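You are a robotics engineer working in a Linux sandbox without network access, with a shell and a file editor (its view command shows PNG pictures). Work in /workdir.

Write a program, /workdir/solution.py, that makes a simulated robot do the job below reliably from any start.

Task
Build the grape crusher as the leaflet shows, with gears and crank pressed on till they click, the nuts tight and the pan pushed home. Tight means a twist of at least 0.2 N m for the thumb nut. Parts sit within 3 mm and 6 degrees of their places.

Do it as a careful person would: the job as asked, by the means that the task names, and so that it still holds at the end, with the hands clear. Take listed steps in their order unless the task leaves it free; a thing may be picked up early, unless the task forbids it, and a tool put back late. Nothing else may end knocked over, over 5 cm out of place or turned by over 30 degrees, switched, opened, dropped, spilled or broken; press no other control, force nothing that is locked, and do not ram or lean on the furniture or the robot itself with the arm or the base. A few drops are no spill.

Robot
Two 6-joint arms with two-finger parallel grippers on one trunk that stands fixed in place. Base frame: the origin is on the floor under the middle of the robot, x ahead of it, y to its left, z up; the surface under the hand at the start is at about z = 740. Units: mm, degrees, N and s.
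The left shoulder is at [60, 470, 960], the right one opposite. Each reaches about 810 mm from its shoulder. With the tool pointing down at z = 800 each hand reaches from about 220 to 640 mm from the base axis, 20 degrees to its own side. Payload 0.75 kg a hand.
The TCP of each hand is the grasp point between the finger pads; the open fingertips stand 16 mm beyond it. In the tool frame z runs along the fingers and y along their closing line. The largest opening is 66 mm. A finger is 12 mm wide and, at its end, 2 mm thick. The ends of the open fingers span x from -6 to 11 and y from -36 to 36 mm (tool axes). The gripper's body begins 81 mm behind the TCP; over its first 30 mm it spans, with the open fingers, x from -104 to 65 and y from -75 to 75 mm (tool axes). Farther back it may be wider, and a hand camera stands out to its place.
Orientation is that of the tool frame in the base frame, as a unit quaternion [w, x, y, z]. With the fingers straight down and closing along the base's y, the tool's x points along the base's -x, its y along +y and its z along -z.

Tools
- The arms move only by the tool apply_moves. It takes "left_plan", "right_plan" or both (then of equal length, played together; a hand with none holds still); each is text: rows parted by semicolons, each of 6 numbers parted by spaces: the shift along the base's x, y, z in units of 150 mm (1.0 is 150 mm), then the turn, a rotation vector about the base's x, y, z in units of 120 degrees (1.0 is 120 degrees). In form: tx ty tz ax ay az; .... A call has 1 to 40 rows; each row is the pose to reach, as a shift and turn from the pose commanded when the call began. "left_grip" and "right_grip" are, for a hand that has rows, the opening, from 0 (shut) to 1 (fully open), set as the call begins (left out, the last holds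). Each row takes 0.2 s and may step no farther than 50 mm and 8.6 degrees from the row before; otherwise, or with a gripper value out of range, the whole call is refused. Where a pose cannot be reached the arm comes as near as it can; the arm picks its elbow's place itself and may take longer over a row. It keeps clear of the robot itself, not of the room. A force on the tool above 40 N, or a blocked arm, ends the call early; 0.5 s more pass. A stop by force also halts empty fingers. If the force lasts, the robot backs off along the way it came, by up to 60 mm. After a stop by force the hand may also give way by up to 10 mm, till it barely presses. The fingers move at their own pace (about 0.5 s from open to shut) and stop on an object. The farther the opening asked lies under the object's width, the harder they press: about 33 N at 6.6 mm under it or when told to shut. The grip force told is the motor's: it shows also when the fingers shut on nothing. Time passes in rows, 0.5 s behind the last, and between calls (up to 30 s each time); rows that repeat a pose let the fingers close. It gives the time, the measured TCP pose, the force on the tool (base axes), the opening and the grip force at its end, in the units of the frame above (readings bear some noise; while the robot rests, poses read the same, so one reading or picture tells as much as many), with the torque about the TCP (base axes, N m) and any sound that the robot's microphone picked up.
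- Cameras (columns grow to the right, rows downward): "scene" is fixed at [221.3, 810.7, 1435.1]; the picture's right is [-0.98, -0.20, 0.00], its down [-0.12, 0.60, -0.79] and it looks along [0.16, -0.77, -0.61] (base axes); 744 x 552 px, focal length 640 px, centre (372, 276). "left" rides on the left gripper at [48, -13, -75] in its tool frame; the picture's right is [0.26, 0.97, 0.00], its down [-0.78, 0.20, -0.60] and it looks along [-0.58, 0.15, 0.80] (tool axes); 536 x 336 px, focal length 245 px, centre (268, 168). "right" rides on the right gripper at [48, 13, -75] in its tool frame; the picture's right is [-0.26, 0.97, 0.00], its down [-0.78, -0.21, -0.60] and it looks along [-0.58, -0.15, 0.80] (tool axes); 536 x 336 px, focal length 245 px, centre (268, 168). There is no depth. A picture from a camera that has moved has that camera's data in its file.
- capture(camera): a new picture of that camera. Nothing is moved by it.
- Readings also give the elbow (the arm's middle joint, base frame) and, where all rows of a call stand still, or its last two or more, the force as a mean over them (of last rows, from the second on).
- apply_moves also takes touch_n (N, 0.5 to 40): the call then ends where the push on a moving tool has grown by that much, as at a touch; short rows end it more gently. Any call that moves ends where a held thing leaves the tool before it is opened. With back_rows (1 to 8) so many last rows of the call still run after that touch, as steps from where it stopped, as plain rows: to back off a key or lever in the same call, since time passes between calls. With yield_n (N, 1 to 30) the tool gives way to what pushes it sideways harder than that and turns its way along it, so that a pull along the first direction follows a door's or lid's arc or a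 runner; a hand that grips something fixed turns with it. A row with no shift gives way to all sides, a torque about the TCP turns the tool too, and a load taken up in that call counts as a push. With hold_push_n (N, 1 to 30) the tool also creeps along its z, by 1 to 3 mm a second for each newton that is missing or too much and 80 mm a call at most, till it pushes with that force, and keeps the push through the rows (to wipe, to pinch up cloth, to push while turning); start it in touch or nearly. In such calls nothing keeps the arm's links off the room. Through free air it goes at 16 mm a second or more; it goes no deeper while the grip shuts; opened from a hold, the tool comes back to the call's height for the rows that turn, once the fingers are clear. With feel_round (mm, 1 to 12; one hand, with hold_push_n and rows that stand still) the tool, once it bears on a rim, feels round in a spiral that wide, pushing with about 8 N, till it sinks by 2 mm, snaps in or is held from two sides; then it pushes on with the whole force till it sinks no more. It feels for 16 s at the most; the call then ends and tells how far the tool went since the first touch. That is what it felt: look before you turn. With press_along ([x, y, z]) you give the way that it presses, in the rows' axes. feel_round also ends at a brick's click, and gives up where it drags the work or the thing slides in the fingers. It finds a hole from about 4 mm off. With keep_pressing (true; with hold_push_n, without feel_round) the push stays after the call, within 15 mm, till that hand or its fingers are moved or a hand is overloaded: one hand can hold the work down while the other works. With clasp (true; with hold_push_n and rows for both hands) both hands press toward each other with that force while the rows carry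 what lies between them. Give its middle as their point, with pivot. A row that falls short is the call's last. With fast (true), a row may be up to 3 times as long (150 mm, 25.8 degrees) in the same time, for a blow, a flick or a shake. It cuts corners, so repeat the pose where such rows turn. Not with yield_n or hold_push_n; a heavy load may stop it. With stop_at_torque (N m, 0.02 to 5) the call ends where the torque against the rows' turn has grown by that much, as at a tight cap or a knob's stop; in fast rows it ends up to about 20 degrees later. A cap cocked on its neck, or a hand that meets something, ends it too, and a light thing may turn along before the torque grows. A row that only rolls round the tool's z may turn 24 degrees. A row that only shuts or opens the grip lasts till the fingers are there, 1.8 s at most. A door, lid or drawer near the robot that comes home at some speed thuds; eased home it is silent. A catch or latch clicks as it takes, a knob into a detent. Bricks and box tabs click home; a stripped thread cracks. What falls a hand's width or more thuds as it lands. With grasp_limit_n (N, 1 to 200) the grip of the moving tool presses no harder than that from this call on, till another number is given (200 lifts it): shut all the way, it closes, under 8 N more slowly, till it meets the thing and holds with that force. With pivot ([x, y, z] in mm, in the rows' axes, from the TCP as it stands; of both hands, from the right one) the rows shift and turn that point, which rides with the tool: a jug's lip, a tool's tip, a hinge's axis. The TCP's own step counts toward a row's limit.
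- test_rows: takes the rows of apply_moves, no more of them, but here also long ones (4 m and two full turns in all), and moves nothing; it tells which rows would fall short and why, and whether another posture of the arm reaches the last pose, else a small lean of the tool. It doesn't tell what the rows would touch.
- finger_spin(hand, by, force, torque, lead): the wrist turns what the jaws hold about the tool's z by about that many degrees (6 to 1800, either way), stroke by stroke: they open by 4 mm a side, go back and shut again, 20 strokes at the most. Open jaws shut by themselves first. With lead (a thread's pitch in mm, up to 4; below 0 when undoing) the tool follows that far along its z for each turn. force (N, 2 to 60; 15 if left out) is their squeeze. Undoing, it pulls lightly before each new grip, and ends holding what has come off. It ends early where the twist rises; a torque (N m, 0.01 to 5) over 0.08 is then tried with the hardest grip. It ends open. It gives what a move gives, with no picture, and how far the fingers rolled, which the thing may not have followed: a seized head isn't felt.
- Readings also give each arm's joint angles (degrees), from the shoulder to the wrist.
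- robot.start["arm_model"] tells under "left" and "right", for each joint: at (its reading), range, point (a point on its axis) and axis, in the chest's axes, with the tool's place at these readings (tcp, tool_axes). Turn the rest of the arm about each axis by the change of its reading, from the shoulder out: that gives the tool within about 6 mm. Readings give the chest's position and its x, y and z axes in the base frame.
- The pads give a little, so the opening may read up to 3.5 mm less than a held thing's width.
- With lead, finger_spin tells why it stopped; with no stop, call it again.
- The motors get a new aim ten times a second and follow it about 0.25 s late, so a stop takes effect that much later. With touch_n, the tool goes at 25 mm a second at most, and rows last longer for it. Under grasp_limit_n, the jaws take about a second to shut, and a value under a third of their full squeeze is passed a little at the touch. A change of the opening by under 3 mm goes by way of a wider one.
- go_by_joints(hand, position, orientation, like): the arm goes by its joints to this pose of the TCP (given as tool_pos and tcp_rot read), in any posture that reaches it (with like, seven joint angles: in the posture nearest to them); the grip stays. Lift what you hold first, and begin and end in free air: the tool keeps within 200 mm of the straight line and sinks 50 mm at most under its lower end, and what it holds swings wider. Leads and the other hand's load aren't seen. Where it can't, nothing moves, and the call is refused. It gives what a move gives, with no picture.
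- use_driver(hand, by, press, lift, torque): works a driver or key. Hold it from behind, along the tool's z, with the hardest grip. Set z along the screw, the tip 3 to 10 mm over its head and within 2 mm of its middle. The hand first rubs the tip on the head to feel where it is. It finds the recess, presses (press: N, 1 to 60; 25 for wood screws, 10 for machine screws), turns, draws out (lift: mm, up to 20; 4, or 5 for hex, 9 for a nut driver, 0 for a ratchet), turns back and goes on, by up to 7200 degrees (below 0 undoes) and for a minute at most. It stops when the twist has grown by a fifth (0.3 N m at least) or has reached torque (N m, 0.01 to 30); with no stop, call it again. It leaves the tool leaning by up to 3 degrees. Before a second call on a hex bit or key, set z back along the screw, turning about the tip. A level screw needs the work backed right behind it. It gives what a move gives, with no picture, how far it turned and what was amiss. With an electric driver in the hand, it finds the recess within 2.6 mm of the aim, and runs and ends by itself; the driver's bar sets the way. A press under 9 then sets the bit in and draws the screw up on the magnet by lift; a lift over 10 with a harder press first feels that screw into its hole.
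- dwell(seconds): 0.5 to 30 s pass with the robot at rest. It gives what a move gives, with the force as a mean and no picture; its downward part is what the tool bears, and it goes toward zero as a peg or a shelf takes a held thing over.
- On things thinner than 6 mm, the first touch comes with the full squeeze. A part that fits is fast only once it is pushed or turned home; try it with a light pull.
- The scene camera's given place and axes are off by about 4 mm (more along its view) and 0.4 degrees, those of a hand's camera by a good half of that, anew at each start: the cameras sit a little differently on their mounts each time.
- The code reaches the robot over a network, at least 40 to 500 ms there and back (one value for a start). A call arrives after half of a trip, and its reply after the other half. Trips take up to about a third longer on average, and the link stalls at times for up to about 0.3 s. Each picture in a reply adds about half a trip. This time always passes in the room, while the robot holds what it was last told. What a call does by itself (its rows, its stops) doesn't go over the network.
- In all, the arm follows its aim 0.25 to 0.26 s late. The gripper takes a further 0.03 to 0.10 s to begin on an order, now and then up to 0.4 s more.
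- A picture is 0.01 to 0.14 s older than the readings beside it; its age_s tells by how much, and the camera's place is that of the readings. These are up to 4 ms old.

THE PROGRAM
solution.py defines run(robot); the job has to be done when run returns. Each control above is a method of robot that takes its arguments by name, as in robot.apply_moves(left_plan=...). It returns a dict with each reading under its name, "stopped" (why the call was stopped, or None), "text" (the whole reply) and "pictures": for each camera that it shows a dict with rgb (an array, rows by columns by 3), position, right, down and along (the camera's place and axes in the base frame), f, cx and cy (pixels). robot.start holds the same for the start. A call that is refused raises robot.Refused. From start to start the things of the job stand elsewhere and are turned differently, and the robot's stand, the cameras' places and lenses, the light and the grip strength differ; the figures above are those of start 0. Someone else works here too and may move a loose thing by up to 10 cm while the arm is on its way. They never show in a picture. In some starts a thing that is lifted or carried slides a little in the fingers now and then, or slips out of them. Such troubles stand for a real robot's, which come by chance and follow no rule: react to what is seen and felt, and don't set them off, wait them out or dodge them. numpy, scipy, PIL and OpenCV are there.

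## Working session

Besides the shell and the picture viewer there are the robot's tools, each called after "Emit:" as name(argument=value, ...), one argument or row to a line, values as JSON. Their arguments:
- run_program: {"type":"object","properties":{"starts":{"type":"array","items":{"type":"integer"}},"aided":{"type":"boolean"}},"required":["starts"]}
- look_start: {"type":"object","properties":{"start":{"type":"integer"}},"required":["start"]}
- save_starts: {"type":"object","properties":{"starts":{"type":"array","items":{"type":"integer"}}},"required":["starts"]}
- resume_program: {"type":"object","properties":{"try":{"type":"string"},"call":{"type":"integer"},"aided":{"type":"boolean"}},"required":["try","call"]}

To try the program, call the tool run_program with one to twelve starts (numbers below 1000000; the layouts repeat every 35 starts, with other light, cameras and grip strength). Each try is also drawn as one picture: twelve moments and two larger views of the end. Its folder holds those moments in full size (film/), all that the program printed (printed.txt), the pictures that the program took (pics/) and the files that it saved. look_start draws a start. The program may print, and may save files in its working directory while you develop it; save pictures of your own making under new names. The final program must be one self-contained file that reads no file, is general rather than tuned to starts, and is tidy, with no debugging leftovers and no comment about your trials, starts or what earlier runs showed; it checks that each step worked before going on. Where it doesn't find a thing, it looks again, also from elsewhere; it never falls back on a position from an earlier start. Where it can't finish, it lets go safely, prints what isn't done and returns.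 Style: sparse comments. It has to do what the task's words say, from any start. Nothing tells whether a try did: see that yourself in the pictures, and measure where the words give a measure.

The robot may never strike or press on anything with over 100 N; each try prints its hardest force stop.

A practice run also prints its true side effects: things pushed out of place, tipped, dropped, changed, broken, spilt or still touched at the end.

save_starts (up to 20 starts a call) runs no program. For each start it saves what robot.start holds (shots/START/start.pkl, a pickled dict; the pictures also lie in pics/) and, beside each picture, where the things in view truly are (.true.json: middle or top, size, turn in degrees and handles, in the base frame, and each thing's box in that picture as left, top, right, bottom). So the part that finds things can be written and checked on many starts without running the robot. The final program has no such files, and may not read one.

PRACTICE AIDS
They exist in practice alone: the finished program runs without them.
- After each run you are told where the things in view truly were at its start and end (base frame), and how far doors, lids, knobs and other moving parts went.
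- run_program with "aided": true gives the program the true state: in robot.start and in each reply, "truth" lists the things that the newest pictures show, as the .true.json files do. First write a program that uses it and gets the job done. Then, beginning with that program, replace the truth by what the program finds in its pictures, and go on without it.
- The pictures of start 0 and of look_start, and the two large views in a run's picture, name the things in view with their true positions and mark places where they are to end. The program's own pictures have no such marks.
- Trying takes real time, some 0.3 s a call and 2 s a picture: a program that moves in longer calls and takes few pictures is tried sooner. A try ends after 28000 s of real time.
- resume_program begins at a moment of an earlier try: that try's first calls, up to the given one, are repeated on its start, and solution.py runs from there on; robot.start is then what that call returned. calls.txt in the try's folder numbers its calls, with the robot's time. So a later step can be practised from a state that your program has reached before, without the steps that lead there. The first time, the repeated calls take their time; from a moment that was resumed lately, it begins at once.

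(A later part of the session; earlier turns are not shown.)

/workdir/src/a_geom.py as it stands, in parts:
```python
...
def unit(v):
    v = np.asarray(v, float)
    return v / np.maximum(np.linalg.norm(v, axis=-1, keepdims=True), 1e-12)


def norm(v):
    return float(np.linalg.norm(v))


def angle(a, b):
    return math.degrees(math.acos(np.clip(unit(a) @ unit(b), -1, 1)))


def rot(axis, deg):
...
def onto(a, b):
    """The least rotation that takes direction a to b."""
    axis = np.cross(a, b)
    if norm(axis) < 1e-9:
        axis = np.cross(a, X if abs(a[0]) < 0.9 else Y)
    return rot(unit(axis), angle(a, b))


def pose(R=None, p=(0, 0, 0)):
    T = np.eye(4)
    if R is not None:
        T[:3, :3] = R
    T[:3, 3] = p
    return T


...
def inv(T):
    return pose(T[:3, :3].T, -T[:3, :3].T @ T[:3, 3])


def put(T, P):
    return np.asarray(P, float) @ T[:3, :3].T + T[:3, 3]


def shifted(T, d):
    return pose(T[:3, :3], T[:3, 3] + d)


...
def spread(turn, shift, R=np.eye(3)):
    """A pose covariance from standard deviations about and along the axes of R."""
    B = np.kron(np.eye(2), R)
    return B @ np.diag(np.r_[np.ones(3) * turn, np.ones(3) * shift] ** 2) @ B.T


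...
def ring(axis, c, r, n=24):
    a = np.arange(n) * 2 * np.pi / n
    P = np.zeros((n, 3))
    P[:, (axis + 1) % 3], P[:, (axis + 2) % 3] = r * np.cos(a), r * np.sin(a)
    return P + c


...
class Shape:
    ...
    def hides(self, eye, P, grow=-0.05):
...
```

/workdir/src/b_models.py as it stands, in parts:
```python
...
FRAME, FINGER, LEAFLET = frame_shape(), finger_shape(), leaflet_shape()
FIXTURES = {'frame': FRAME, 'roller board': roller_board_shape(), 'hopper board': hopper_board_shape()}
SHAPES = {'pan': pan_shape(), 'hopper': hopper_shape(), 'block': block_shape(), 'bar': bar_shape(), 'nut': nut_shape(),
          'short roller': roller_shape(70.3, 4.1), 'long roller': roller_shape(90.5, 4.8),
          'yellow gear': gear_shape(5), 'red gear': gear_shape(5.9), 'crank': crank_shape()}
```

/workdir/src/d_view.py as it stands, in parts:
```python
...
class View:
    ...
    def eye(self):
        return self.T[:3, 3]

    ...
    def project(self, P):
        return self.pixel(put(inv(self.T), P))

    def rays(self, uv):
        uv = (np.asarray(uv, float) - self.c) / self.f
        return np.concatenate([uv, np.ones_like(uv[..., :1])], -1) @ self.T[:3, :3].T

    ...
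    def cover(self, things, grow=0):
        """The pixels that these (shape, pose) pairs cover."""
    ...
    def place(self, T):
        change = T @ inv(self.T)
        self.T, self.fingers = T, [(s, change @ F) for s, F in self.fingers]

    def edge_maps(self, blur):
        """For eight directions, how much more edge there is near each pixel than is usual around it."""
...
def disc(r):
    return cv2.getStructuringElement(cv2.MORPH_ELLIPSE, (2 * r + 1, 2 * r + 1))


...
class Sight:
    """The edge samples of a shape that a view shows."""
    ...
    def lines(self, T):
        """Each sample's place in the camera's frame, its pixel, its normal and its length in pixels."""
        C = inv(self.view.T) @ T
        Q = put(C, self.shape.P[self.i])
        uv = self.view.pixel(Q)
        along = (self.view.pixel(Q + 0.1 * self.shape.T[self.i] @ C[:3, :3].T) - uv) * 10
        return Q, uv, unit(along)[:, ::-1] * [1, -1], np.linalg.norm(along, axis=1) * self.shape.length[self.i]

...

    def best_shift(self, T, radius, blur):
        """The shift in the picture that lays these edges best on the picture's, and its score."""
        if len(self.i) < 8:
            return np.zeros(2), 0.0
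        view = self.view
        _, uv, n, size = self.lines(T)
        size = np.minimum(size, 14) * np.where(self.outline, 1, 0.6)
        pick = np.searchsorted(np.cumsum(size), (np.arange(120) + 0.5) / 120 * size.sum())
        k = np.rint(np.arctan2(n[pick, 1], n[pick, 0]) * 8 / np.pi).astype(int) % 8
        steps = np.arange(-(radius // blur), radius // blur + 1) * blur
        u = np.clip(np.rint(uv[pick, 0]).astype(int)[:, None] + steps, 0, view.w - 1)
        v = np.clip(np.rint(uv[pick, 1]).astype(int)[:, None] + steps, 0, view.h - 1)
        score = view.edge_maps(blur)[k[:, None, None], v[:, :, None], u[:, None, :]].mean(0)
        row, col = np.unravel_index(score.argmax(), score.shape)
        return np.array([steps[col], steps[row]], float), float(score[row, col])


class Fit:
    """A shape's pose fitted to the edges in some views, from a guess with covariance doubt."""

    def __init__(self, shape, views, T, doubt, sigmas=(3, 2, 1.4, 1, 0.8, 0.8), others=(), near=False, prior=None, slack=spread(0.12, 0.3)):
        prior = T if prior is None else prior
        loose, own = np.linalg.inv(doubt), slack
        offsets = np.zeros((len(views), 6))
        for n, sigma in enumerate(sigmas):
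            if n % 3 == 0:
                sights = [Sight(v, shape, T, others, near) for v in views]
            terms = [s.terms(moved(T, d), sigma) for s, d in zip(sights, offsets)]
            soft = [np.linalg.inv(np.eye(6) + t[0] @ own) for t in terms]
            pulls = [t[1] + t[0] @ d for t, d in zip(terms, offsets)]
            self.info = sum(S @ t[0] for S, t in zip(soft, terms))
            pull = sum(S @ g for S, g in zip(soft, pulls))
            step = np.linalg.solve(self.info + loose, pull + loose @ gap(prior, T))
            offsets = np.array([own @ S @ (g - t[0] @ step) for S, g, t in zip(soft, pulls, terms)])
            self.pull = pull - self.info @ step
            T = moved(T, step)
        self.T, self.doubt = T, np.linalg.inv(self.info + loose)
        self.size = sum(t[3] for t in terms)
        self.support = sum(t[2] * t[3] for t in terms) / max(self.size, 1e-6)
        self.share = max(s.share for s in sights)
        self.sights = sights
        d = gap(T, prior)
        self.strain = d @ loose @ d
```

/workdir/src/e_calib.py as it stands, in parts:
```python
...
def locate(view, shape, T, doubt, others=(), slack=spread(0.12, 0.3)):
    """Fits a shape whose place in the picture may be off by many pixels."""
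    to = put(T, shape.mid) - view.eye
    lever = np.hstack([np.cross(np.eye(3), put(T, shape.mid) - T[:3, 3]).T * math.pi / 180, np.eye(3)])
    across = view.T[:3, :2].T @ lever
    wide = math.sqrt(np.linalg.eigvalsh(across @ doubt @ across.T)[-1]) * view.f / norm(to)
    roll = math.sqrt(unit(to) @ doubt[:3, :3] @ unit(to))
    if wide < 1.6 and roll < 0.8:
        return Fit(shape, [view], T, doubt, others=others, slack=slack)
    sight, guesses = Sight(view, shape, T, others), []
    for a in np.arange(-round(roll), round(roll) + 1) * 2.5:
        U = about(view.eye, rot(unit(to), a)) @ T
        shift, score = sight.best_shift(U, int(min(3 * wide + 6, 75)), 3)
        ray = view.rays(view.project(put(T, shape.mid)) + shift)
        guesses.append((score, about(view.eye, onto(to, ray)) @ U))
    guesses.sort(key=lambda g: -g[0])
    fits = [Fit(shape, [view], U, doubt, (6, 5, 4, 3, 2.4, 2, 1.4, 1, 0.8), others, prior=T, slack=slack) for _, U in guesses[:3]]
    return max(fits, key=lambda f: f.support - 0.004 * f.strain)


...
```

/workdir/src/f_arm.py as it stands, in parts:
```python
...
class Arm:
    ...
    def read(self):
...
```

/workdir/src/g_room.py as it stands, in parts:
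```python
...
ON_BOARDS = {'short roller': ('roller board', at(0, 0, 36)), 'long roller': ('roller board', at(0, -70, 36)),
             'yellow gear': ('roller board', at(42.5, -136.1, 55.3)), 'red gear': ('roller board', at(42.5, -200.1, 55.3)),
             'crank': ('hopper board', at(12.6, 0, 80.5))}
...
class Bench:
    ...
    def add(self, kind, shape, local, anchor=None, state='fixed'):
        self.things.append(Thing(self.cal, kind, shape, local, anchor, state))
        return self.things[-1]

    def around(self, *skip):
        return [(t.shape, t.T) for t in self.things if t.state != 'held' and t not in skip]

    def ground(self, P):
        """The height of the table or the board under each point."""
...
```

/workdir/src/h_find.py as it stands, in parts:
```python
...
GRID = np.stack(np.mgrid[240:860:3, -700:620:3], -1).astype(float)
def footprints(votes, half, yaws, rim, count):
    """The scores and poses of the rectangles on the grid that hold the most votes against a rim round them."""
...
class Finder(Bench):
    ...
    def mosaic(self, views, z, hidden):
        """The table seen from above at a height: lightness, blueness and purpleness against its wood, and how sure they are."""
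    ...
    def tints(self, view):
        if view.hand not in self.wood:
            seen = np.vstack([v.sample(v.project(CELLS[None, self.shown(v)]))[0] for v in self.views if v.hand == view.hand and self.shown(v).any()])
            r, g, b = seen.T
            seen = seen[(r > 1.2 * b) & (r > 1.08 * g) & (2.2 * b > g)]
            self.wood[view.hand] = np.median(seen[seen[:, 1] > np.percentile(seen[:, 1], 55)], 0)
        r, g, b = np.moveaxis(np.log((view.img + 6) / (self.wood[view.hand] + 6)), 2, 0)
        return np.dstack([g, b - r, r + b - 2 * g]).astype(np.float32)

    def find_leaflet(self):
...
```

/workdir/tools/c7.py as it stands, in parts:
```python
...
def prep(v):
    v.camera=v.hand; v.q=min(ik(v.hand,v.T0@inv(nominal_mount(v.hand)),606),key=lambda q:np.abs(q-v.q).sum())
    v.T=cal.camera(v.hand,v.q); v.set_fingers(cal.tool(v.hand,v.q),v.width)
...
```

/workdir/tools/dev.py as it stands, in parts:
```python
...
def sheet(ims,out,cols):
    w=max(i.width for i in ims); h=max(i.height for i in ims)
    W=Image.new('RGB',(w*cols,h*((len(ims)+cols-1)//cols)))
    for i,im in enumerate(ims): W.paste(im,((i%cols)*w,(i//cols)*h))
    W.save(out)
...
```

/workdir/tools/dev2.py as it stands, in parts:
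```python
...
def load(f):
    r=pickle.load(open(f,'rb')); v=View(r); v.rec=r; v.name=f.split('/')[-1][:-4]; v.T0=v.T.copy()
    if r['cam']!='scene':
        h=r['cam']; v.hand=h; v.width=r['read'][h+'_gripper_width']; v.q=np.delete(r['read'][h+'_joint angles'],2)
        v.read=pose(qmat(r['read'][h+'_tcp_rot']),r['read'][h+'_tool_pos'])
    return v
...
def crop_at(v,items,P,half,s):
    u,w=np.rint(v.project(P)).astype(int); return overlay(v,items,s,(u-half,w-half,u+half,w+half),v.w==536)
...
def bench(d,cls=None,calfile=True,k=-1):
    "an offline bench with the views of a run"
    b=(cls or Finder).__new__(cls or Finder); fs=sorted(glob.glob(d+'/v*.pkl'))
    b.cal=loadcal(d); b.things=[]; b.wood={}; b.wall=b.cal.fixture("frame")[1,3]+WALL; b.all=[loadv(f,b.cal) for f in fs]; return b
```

```bash
cd /workdir && cat > tools/prep.py <<'EOF'
exec(open('/workdir/tools/dev2.py').read())
def prepared(s):
    d=f'runs/017_start{s}'; b=bench(d); first,b.looks=pickle.load(open(d+'/looks.pkl','rb')); b.views=b.all[2:first]
    for kind,state,T in b.all[first].rec['things']:
        if kind in FIXTURES: t=b.add(kind,FIXTURES[kind],np.eye(4),kind)
        elif kind=='leaflet': b.add(kind,LEAFLET,T)
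        elif kind in ON_BOARDS: b.add(kind,SHAPES[kind],ON_BOARDS[kind][1],ON_BOARDS[kind][0],'loose')
    b.frame=b.things[0]; return b
STARTS=[0,1,2,4,5,6,7,11,12,13,20]
EOF
cat > tools/d10.py <<'EOF'
exec(open('/workdir/tools/prep.py').read())
def ramp(v,a,b): return np.clip((v-a)/(b-a),0,1)
ims=[]
for s in STARTS:
    b=prepared(s); hidden=[(t.shape,t.T) for t in b.things if not t.kind.endswith('board')]
    light,blue,purple,sure=b.mosaic(b.views,b.ground(np.dstack([GRID,GRID[...,0]]))+10,hidden)
    sure*=GRID[...,0]>b.frame.T[0,3]-240
    V={'nut':(ramp(purple,-.1,-.35),(11,11),[0],18,6),'block':(ramp(blue,.1,.3)*ramp(light,-.75,-.4),(11,11),[0],18,7),
       'bar':(ramp(blue,.05,.25)*ramp(light,-.6,-.9),(7,88),range(0,180,4),14,4),'pan':(ramp(blue,.08,.25),(50,45),range(0,180,10),30,3),'hopper':(ramp(blue,.08,.25),(57,90),range(0,180,10),30,3)}
    print('==',s)
    for kind,(v,half,yaws,rim,n) in V.items():
        c=footprints(v*sure,np.array(half),yaws,rim,n); tr=[np.array(t['centre'][:2]) for k,t,_ in b.looks if k==kind]
        print('  ',kind,len(tr),' '.join('%.2f%s'%(sc,'*%d'%min(norm(T[:2,3]-p) for p in tr) if min(norm(T[:2,3]-p) for p in tr)<45 else '(%d,%d)'%tuple(T[:2,3])) for sc,T in c))
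    ims.append(Image.fromarray((np.dstack([V['nut'][0],V['block'][0],V['bar'][0]])*sure[...,None]*215+40*V['pan'][0][...,None]*sure[...,None]).astype(np.uint8)[::-1,::-1]))
sheet(ims,'v/a.png',3)
EOF
python3 tools/d10.py
```

```text
== 0
   nut 4 0.95*5 0.90*3 0.71*7 0.62(345,608) 0.61*10 0.56(498,560)
   block 4 0.71*5 0.68(531,512) 0.68(588,-43) 0.66*2 0.63(525,233) 0.60(666,290) 0.59*7
   bar 2 0.82*4 0.51*8 0.44(456,-286) 0.38(318,275)
   pan 1 0.62*11 0.54(555,269) 0.50(561,539)
   hopper 1 0.52(621,-127) 0.48*2 0.35(630,-28)
== 1
   nut 4 0.98*8 0.97*9 0.94*7 0.93*6 0.73(489,566) 0.63(393,521)
   block 4 0.96*6 0.82*5 0.79*5 0.75(543,572) 0.73*5 0.72(648,110) 0.70(645,143)
   bar 2 0.93*5 0.69*7 0.43(459,-373) 0.41(351,-277)
   pan 1 0.90*10 0.75(513,137) 0.68(672,530)
   hopper 1 0.78*5 0.72(630,503) 0.59(345,215)
== 2
   nut 3 0.99*3 0.98*1 0.93*1 0.90(387,-379) 0.62(336,608) 0.56(492,563)
   block 4 0.89*0 0.75*1 0.70(522,167) 0.68(471,203) 0.67(561,167) 0.65*2 0.65(528,512)
   bar 2 0.82*2 0.75*2 0.62(390,-220) 0.49(456,-280)
   pan 1 0.78*8 0.63(513,293) 0.57(558,536)
   hopper 1 0.65(351,323) 0.62*1 0.38(423,317)
== 4
   nut 3 0.97*8 0.97*9 0.94*10 0.85(558,-175) 0.62(399,608) 0.56(540,533)
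   block 4 0.81*4 0.78*6 0.68(582,515) 0.68(741,374) 0.66*8 0.63*8 0.55(723,-121)
   bar 2 0.57*10 0.45*11 0.41(642,305) 0.35(465,332)
   pan 1 0.85(639,308) 0.84*19 0.55(603,566)
   hopper 1 0.73*5 0.48(459,386) 0.37(612,527)
== 5
   nut 3 0.97*2 0.94(459,-418) 0.93*3 0.88*4 0.61(387,566) 0.55(534,482)
   block 4 0.79*5 0.73*5 0.68(573,464) 0.66(516,257) 0.65(525,569) 0.64*4 0.62(636,59)
   bar 2 0.76*3 0.39(456,-328) 0.39(417,-388) 0.37(594,278)
   pan 1 0.93*15 0.70(588,524) 0.66(552,224)
   hopper 1 0.67*3 0.64(624,527) 0.50(363,341)
== 6
   nut 3 0.97*3 0.93(300,-304) 0.79*1 0.59(384,608) 0.56(537,488) 0.53(543,506)
   block 4 0.72*2 0.68*3 0.65(525,572) 0.64(576,464) 0.59*2 0.58(600,263) 0.57(549,407)
   bar 2 0.51*1 0.50*2 0.38(450,-322) 0.37(459,-514)
   pan 1 0.92*9 0.70(591,524) 0.52(555,290)
   hopper 1 0.63(618,524) 0.50*2 0.49(363,257)
== 7
   nut 4 0.99*5 0.98*7 0.96*5 0.95*6 0.62(372,608) 0.56(525,482)
   block 4 0.82*10 0.77*12 0.76*11 0.70(519,575) 0.67(567,461) 0.65*14 0.63(666,203)
   bar 2 0.94*9 0.50(474,-514) 0.50*9 0.44(438,-325)
   pan 1 0.88*6 0.70(585,311) 0.69(579,524)
   hopper 1 0.78*9 0.67(606,527) 0.61(366,356)
== 11
   nut 3 0.96*3 0.95*2 0.95(579,-487) 0.93*5 0.61(450,563) 0.53(588,539)
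   block 4 0.85*3 0.85*4 0.84*1 0.80*3 0.75(759,-304) 0.69(681,-91) 0.65(687,98)
   bar 2 0.76*3 0.45*5 0.41(639,338) 0.35(492,-403)
   pan 1 0.82*25 0.55(642,563) 0.51(663,371)
   hopper 1 0.54(588,335) 0.49(717,-76) 0.48*4
== 12
   nut 4 0.98*4 0.96*6 0.95*5 0.94*5 0.75(423,602) 0.61(441,602)
   block 4 0.88*6 0.79*5 0.78*5 0.73*4 0.71(705,281) 0.68(660,269) 0.67(612,284)
   bar 2 0.92*5 0.62*3 0.45(399,509) 0.42(288,-523)
   pan 1 0.88*17 0.60(627,389) 0.46(348,-673)
   hopper 1 0.60*6 0.59(420,488) 0.35(759,-679)
== 13
   nut 4 0.99*9 0.97*6 0.95*10 0.77*12 0.62(399,608) 0.57(540,527)
   block 4 0.89*2 0.87*1 0.84(552,-205) 0.82*6 0.74(696,-349) 0.72*4 0.72(699,-301)
   bar 2 0.82*10 0.52*8 0.43(480,-283) 0.41(408,-526)
   pan 1 0.94*9 0.79(570,353) 0.67(687,344)
   hopper 1 0.79*9 0.58(402,356) 0.42(762,-352)
== 20
   nut 4 0.97*4 0.96*4 0.75*2 0.69(402,602) 0.69*4 0.58(531,578)
   block 4 0.96*5 0.85*4 0.83*5 0.80*6 0.66(507,365) 0.62(489,236) 0.62(492,275)
   bar 2 0.48(435,488) 0.44(426,-268) 0.39*13 0.37(423,-331)
   pan 1 0.74(537,260) 0.72*18 0.61(552,356)
   hopper 1 0.84*6 0.56(384,449) 0.38(531,212)
```

View /workdir/v/a.png

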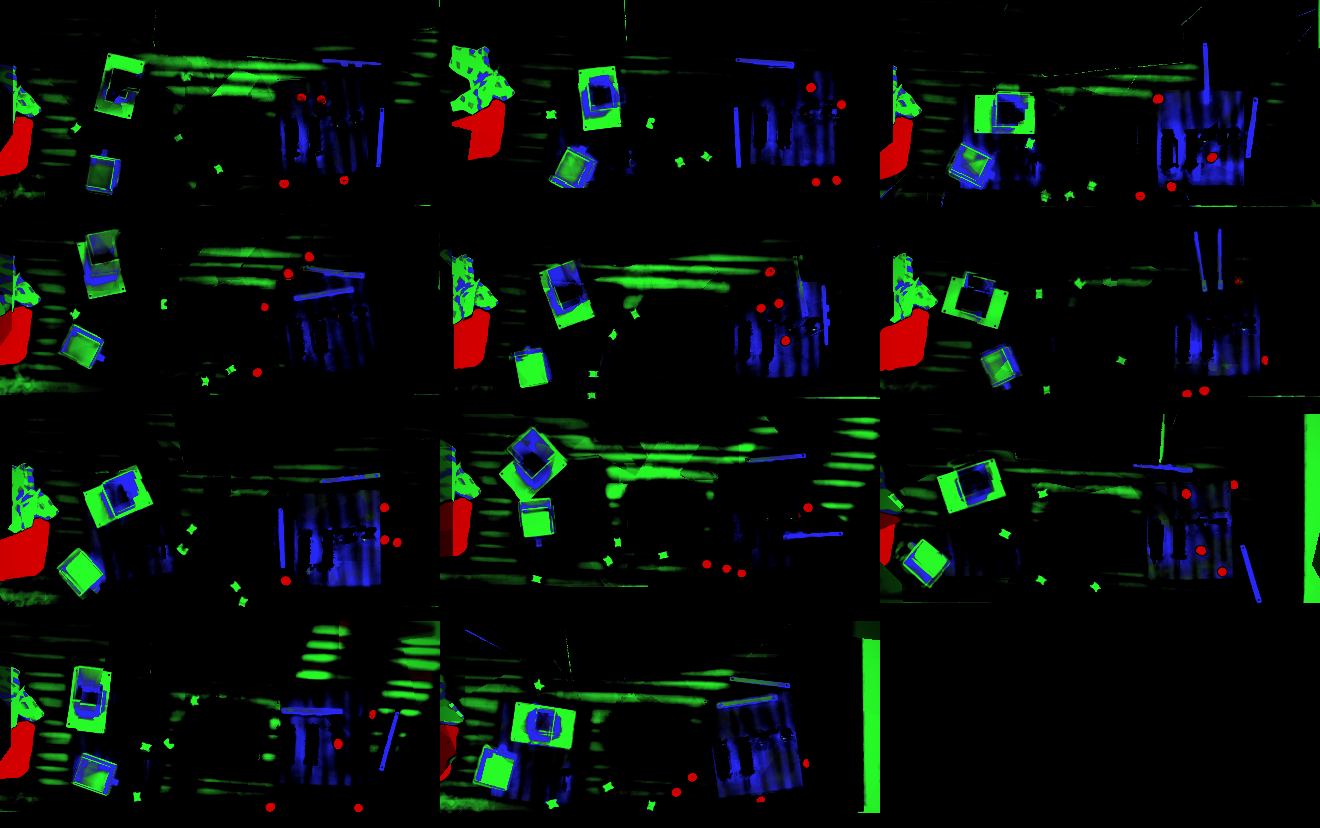

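```bash
cd /workdir && python3 - <<'EOF'
s=open('src/d_view.py').read()
a=s.index("    def best_shift("); b=s.index("class Fit:")
s=s[:a]+'''    def scores(self, T, shifts, blur):
        """How well these edges lie on the picture's after each shift in pixels."""
        if len(self.i) < 8:
            return np.zeros(len(shifts))
        _, uv, n, size = self.lines(T)
        size = np.minimum(size, 14) * np.where(self.outline, 1, 0.6)
        pick = np.searchsorted(np.cumsum(size), (np.arange(100) + 0.5) / 100 * size.sum())
        k = np.rint(np.arctan2(n[pick, 1], n[pick, 0]) * 8 / np.pi).astype(int) % 8
        u, v = (np.clip(np.rint(uv[pick, j, None] + shifts[:, j]).astype(int), 0, end - 1) for j, end in enumerate((self.view.w, self.view.h)))
        return self.view.edge_maps(blur)[k[:, None], v, u].mean(0)


def lattice(*axes):
    return np.stack(np.meshgrid(*axes, indexing='ij'), -1).reshape(-1, len(axes)).astype(float)


def rank(shape, views, guesses, shifts, blur, others=(), near=False):
    """The guesses, each moved by the shift that suits all views best, the likeliest first."""
    middle = put(guesses[0], shape.mid)
    cloud = middle + lattice(*[np.linspace(-1, 1, 5) * shape.radius] * 2, [0, shape.radius / 3])
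    before = [[(o, U) for o, U in others if o.hides(put(inv(U), v.eye), put(inv(U), cloud), -0.6).any()] for v in views]
    pixels = [v.project(middle + shifts) - v.project(middle) for v in views]
    found = []
    for T in guesses:
        sights = [Sight(v, shape, T, o, near) for v, o in zip(views, before)]
        score = sum(s.scores(T, uv, blur) * s.share for s, uv in zip(sights, pixels)) / (sum(s.share for s in sights) + 0.1)
        found.append((score.max(), shifted(T, shifts[score.argmax()])))
    return [T for _, T in sorted(found, key=lambda f: -f[0])]


'''+s[b:]
open('src/d_view.py','w').write(s)
s=open('src/e_calib.py').read()
s=s.replace('''        shift, score = sight.best_shift(U, int(min(3 * wide + 6, 75)), 3)
        ray = view.rays(view.project(put(T, shape.mid)) + shift)
        guesses.append((score, about''','''        score = sight.scores(U, shifts, 3)
        ray = view.rays(view.project(put(T, shape.mid)) + shifts[score.argmax()])
        guesses.append((score.max(), about''')
s=s.replace('''    sight, guesses = Sight(view, shape, T, others), []
''','''    n = int(min(wide + 2, 25))
    sight, guesses, shifts = Sight(view, shape, T, others), [], lattice(*[np.arange(-n, n + 1) * 3] * 2)
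''')
open('src/e_calib.py','w').write(s)
EOF
cat > src/i_loose.py <<'EOF'


# ---------------------------------------------------------------- the loose parts

COUNT = {'hopper': 1, 'pan': 1, 'bar': 2, 'nut': 4, 'block': 4}
SIDES_UP = {'hopper': [(Z, 180)], 'pan': [(Z, 360)], 'bar': [(Z, 180), (-Z, 180), (X, 360)],
            'block': [(Z, 180), (-Z, 180), (X, 360), (Y, 360)], 'nut': [(Z, 1), (-Z, 1), (X, 360), (unit([-5, 0, 6.4]), 360)]}
FOOT = {'hopper': ((57, 90), 30), 'pan': ((50, 45), 30), 'bar': ((7, 88), 14), 'nut': ((11, 11), 18), 'block': ((11, 11), 18)}


def ramp(v, a, b):
    return np.clip((v - a) / (b - a), 0, 1)


def likeness(kind, light, blue, purple):
    """How much a colour is like that of a kind of part."""
    if kind == 'nut':
        return ramp(purple, -0.1, -0.35)
    if kind == 'block':
        return ramp(blue, 0.1, 0.3) * ramp(light, -0.9, -0.5)
    if kind == 'bar':
        return ramp(blue, 0.05, 0.25) * ramp(light, -0.3, -0.7)
    return ramp(blue, 0.08, 0.25)


class Seeker(Finder):
    """Finds the loose parts and how they lie."""

    def laid(self, shape, R, place):
        """The pose of a shape let down on what is under a place."""
        T = pose(R, np.r_[place[:2], 0] - R @ shape.mid)
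        P = put(T, shape.dots)
        return shifted(T, Z * (self.ground(P) - P[:, 2]).max())

    def merit(self, kind, fit):
        """How well a fit's edges and colours agree with its views."""
        inside, outside = [[0]], [[0]]
        for sight in fit.sights:
            view = sight.view
            if len(sight.i) > 8:
                mask = view.cover([(sight.shape, fit.T)]).astype(np.uint8)
                like = likeness(kind, *np.moveaxis(self.tints(view), 2, 0))
                inside.append(like[(mask > 0) & view.free])
                outside.append(like[(cv2.dilate(mask, disc(5)) > cv2.dilate(mask, disc(1))) & view.free])
        return fit.support + 0.3 * (np.concatenate(inside).mean() - np.concatenate(outside).mean())

    def lying(self, kind, views, place, others, reach=9, yaws=None, keep=6):
        """Fits a part that lies near a place; yaws is a footprint's heading, if that is known."""
        shape, guesses = SHAPES[kind], []
        for up, period in SIDES_UP[kind]:
            headings = np.arange(0, period, 15 if shape.radius < 30 else 6)
            if yaws is not None:
                headings = [yaws + a + b for a in range(0, period, 180) for b in (-3, 0, 3)]
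            guesses += [self.laid(shape, rot(Z, a) @ onto(up, Z), place) for a in headings]
        return self.best(kind, views, guesses, reach, others, keep)

    def best(self, kind, views, guesses, reach, others, keep):
        shape = SHAPES[kind]
        scale = np.mean([v.f / norm(v.eye - guesses[0][:3, 3]) for v in views])
        blur = 3 if shape.radius > 30 else 2 if scale > 1.2 else 1
        steps = np.arange(-reach, reach + 0.1, reach / math.ceil(reach * scale / blur / 1.3))
        guesses = rank(shape, views, guesses, lattice(steps, steps, [-6, -3, 0, 3]), blur, others)[:keep]
        sigmas = (5, 4, 3, 2.4, 2, 1.4, 1, 0.8, 0.8) if blur == 3 else (2.4, 2, 1.4, 1.4, 1, 1, 0.8, 0.8, 0.8)
        fits = [Fit(shape, views, T, spread(10, 4), sigmas, others) for T in guesses]
        for fit in fits:
            fit.merit = self.merit(kind, fit)
        fits.sort(key=lambda f: -f.merit)
        fits[0].rivals = fits[1:]
        return fits[0]
EOF
sed -i 's/        if view.hand not in self.wood:/        if view.hand not in self.wood:/' src/h_find.py
python3 - <<'EOF'
s=open('/workdir/src/h_find.py').read()
s=s.replace('''        r, g, b = np.moveaxis(np.log((view.img + 6) / (self.wood[view.hand] + 6)), 2, 0)
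        return np.dstack([g, b - r, r + b - 2 * g]).astype(np.float32)
''','''        if 'tints' not in view.maps:
            r, g, b = np.moveaxis(np.log((view.img + 6) / (self.wood[view.hand] + 6)), 2, 0)
            view.maps['tints'] = np.dstack([g, b - r, r + b - 2 * g]).astype(np.float32)
        return view.maps['tints']
''')
open('/workdir/src/h_find.py','w').write(s)
EOF
sed -i 's/b=bench(d); first/b=bench(d,Seeker); first/' tools/prep.py
cat > tools/d11.py <<'EOF'
exec(open('/workdir/tools/prep.py').read())
kind=sys.argv[1]; ims=[]; rng=np.random.default_rng(0); t0=time.time()
for s in STARTS:
    b=prepared(s)
    for k,t,ns in b.looks:
        if k!=kind or len(ns)<2: continue
        vs=[b.all[n] for n in ns]; others=b.around()
        f=b.lying(kind,vs,np.array(t['centre'])+rng.normal(size=3)*2,others,15 if kind!='pan' else 24,None)
        up=f.T[2,:3]; alt=[r.merit for r in f.rivals if angle(abs(r.T[2,:3]*[1,1,0])+r.T[2,:3]*Z,abs(up*[1,1,0])+up*Z)>25 and (kind!='nut' or abs(r.T[2,2]-up[2])>.3)]
        half=int(SHAPES[kind].radius*245/norm(vs[0].eye-f.T[:3,3])*1.25); sc=2 if half<45 else 1
        a=[crop_at(v,[(SHAPES[kind],f.T)],put(f.T,SHAPES[kind].mid),half,sc).resize((130,130) if half<45 else (200,200)) for v in vs]
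        im=Image.new('RGB',(a[0].width*2+4,a[0].height)); im.paste(a[0],(0,0)); im.paste(a[1],(a[0].width,0))
        ImageDraw.Draw(im).text((2,0),'%d s%.2f m%.2f r%.2f t%d/%d'%(s,f.support,f.merit,max(alt,default=0),t['tilt'],angle(up,Z)),fill='white',stroke_width=1,stroke_fill='black'); ims.append(im)
print(len(ims),time.time()-t0)
sheet(ims,sys.argv[2],6 if ims[0].height<140 else 4)
EOF
python3 tools/d11.py block v/a.png & python3 tools/d11.py nut v/b.png; wait
```

```text
32 15.712739944458008
41 25.729639530181885
```

View /workdir/v/a.png

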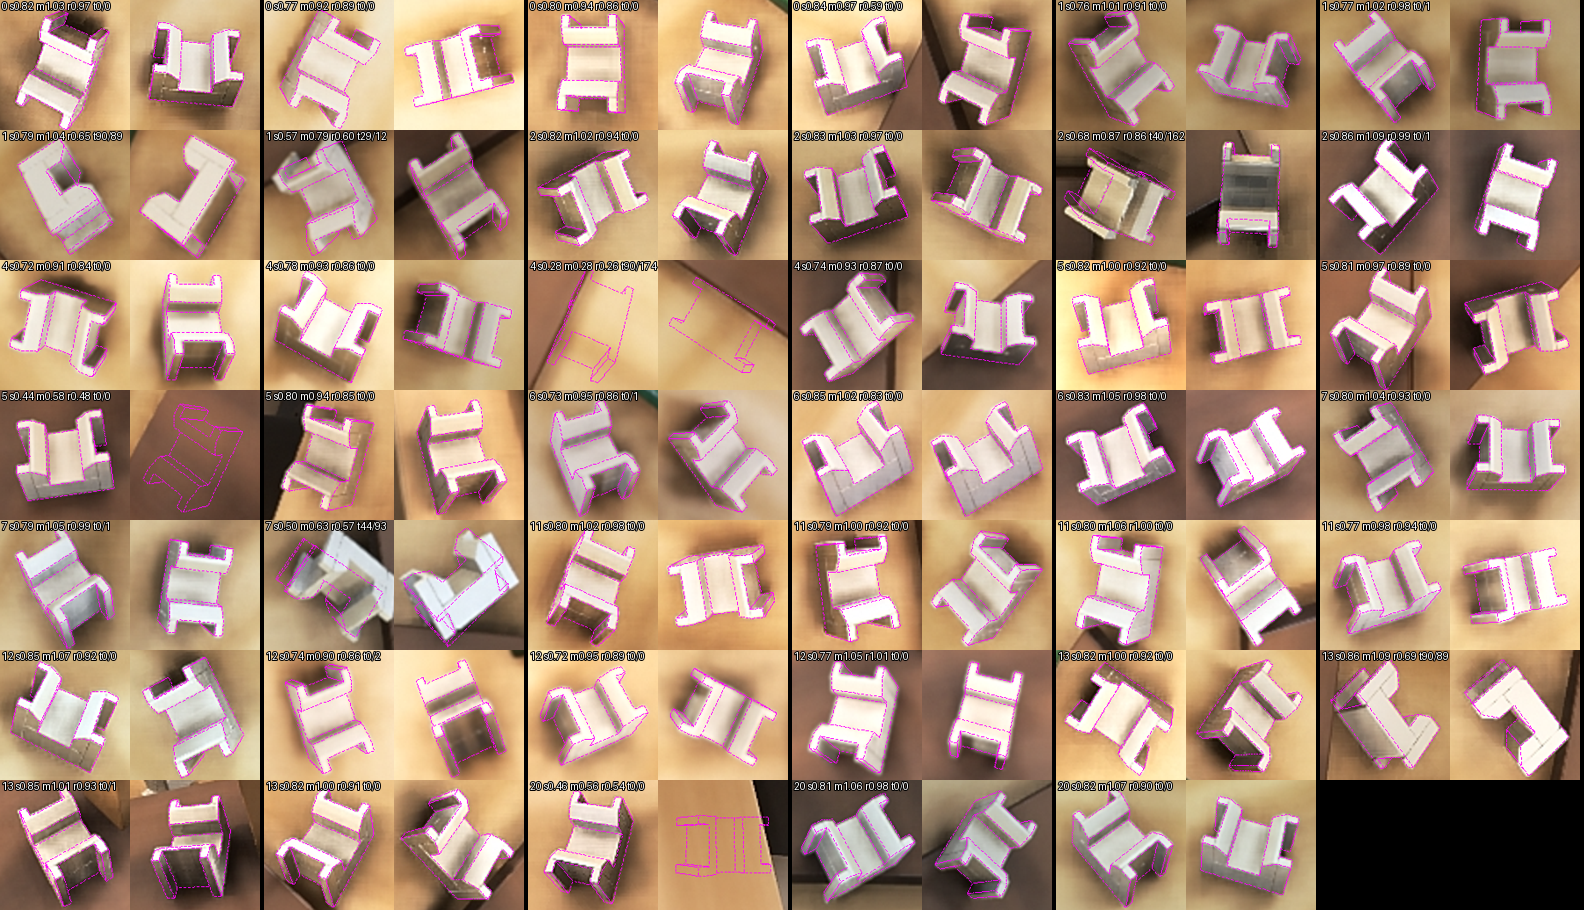

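View /workdir/v/b.png

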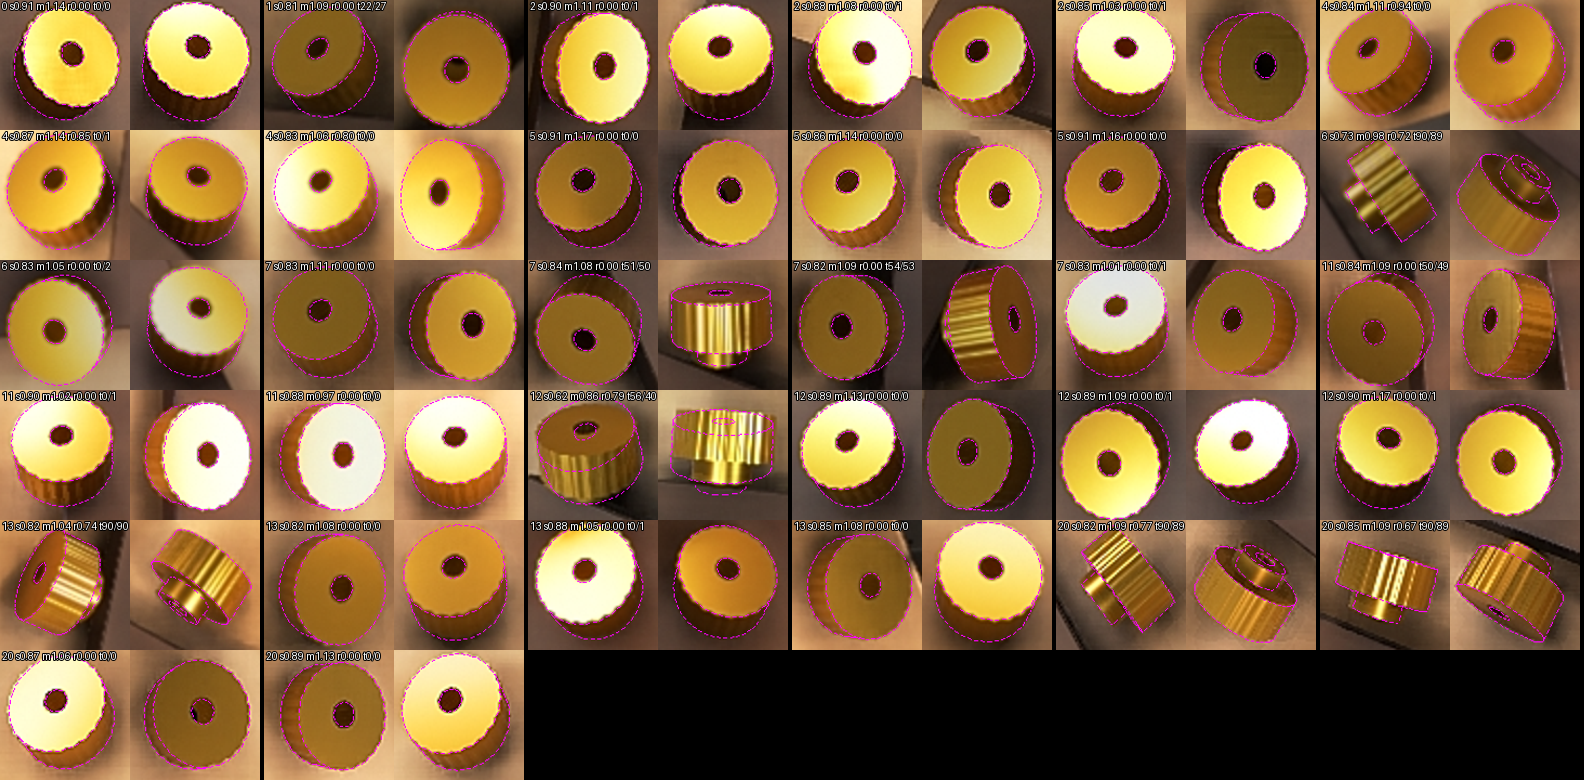

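```bash
cd /workdir && python3 - <<'EOF'
s=open('src/i_loose.py').read()
s=s.replace("        return fit.support + 0.3 * (np.concatenate(inside).mean() - np.concatenate(outside).mean())",
"""        usual = sum(OUTLINE[kind] * s.view.f / norm(s.view.eye - fit.T[:3, 3]) * s.share for s in fit.sights) + 20
        fit.colour = np.concatenate(inside).mean() - np.concatenate(outside).mean()
        return (fit.support - 0.4) * math.sqrt(fit.size / usual) + 0.3 * fit.colour""")
s=s.replace("FOOT =","OUTLINE = {'hopper': 1000, 'pan': 650, 'bar': 560, 'block': 190, 'nut': 140}\nFOOT =")
s=s.replace('''        return self.best(kind, views, guesses, reach, others, keep)
''','''        fit = self.best(kind, views, guesses, reach, others, keep)
        level = np.ptp(self.ground(fit.T[:3, 3] + ring(2, 0, shape.radius + 4))) == 0
        if thorough and shape.radius < 30 and fit.support > 0.4 and (fit.support < 0.7 or not level):
            n = 110 if kind == 'block' else 220
            z, a = 1 - (2 * np.arange(n) + 1) / n, np.arange(n) * 2.39996
            ups = np.c_[np.sqrt(1 - z * z) * np.cos(a), np.sqrt(1 - z * z) * np.sin(a), z]
            turns = [onto(Z, up) @ rot(Z, a) for up in ups for a in range(0, 180 if kind == 'block' else 1, 20)]
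            other = self.best(kind, views, [self.laid(shape, R, fit.T[:3, 3]) for R in turns], 7.5, others, 16)
            fit = other if other.merit > fit.merit + 0.02 else fit
        return fit
''').replace("yaws=None, keep=6):","yaws=None, keep=6, thorough=True):")
open('src/i_loose.py','w').write(s)
s=open('tools/d11.py').read()
s=s.replace("        vs=[b.all","        if len(sys.argv)>3 and t['tilt']<5: continue\n        vs=[b.all")
open('tools/d11.py','w').write(s)
EOF
(python3 tools/d11.py block v/a.png odd;  python3 tools/d11.py nut v/b.png odd; python3 tools/d11.py pan v/e.png) & (python3 tools/d11.py bar v/c.png; python3 tools/d11.py hopper v/d.png); wait; python3 - <<'EOF'
from PIL import Image
def st(fs,o):
    ims=[Image.open('/workdir/v/'+f+'.png') for f in fs]; W=Image.new('RGB',(max(i.width for i in ims),sum(i.height for i in ims))); y=0
    for i in ims: W.paste(i,(0,y)); y+=i.height
    W.save('/workdir/v/'+o+'.png')
st('abc','f'); st('de','g')
EOF
```

```text
6 13.915327787399292
21 14.591873168945312
11 8.329401969909668
9 11.546375036239624
11 8.904522895812988
```

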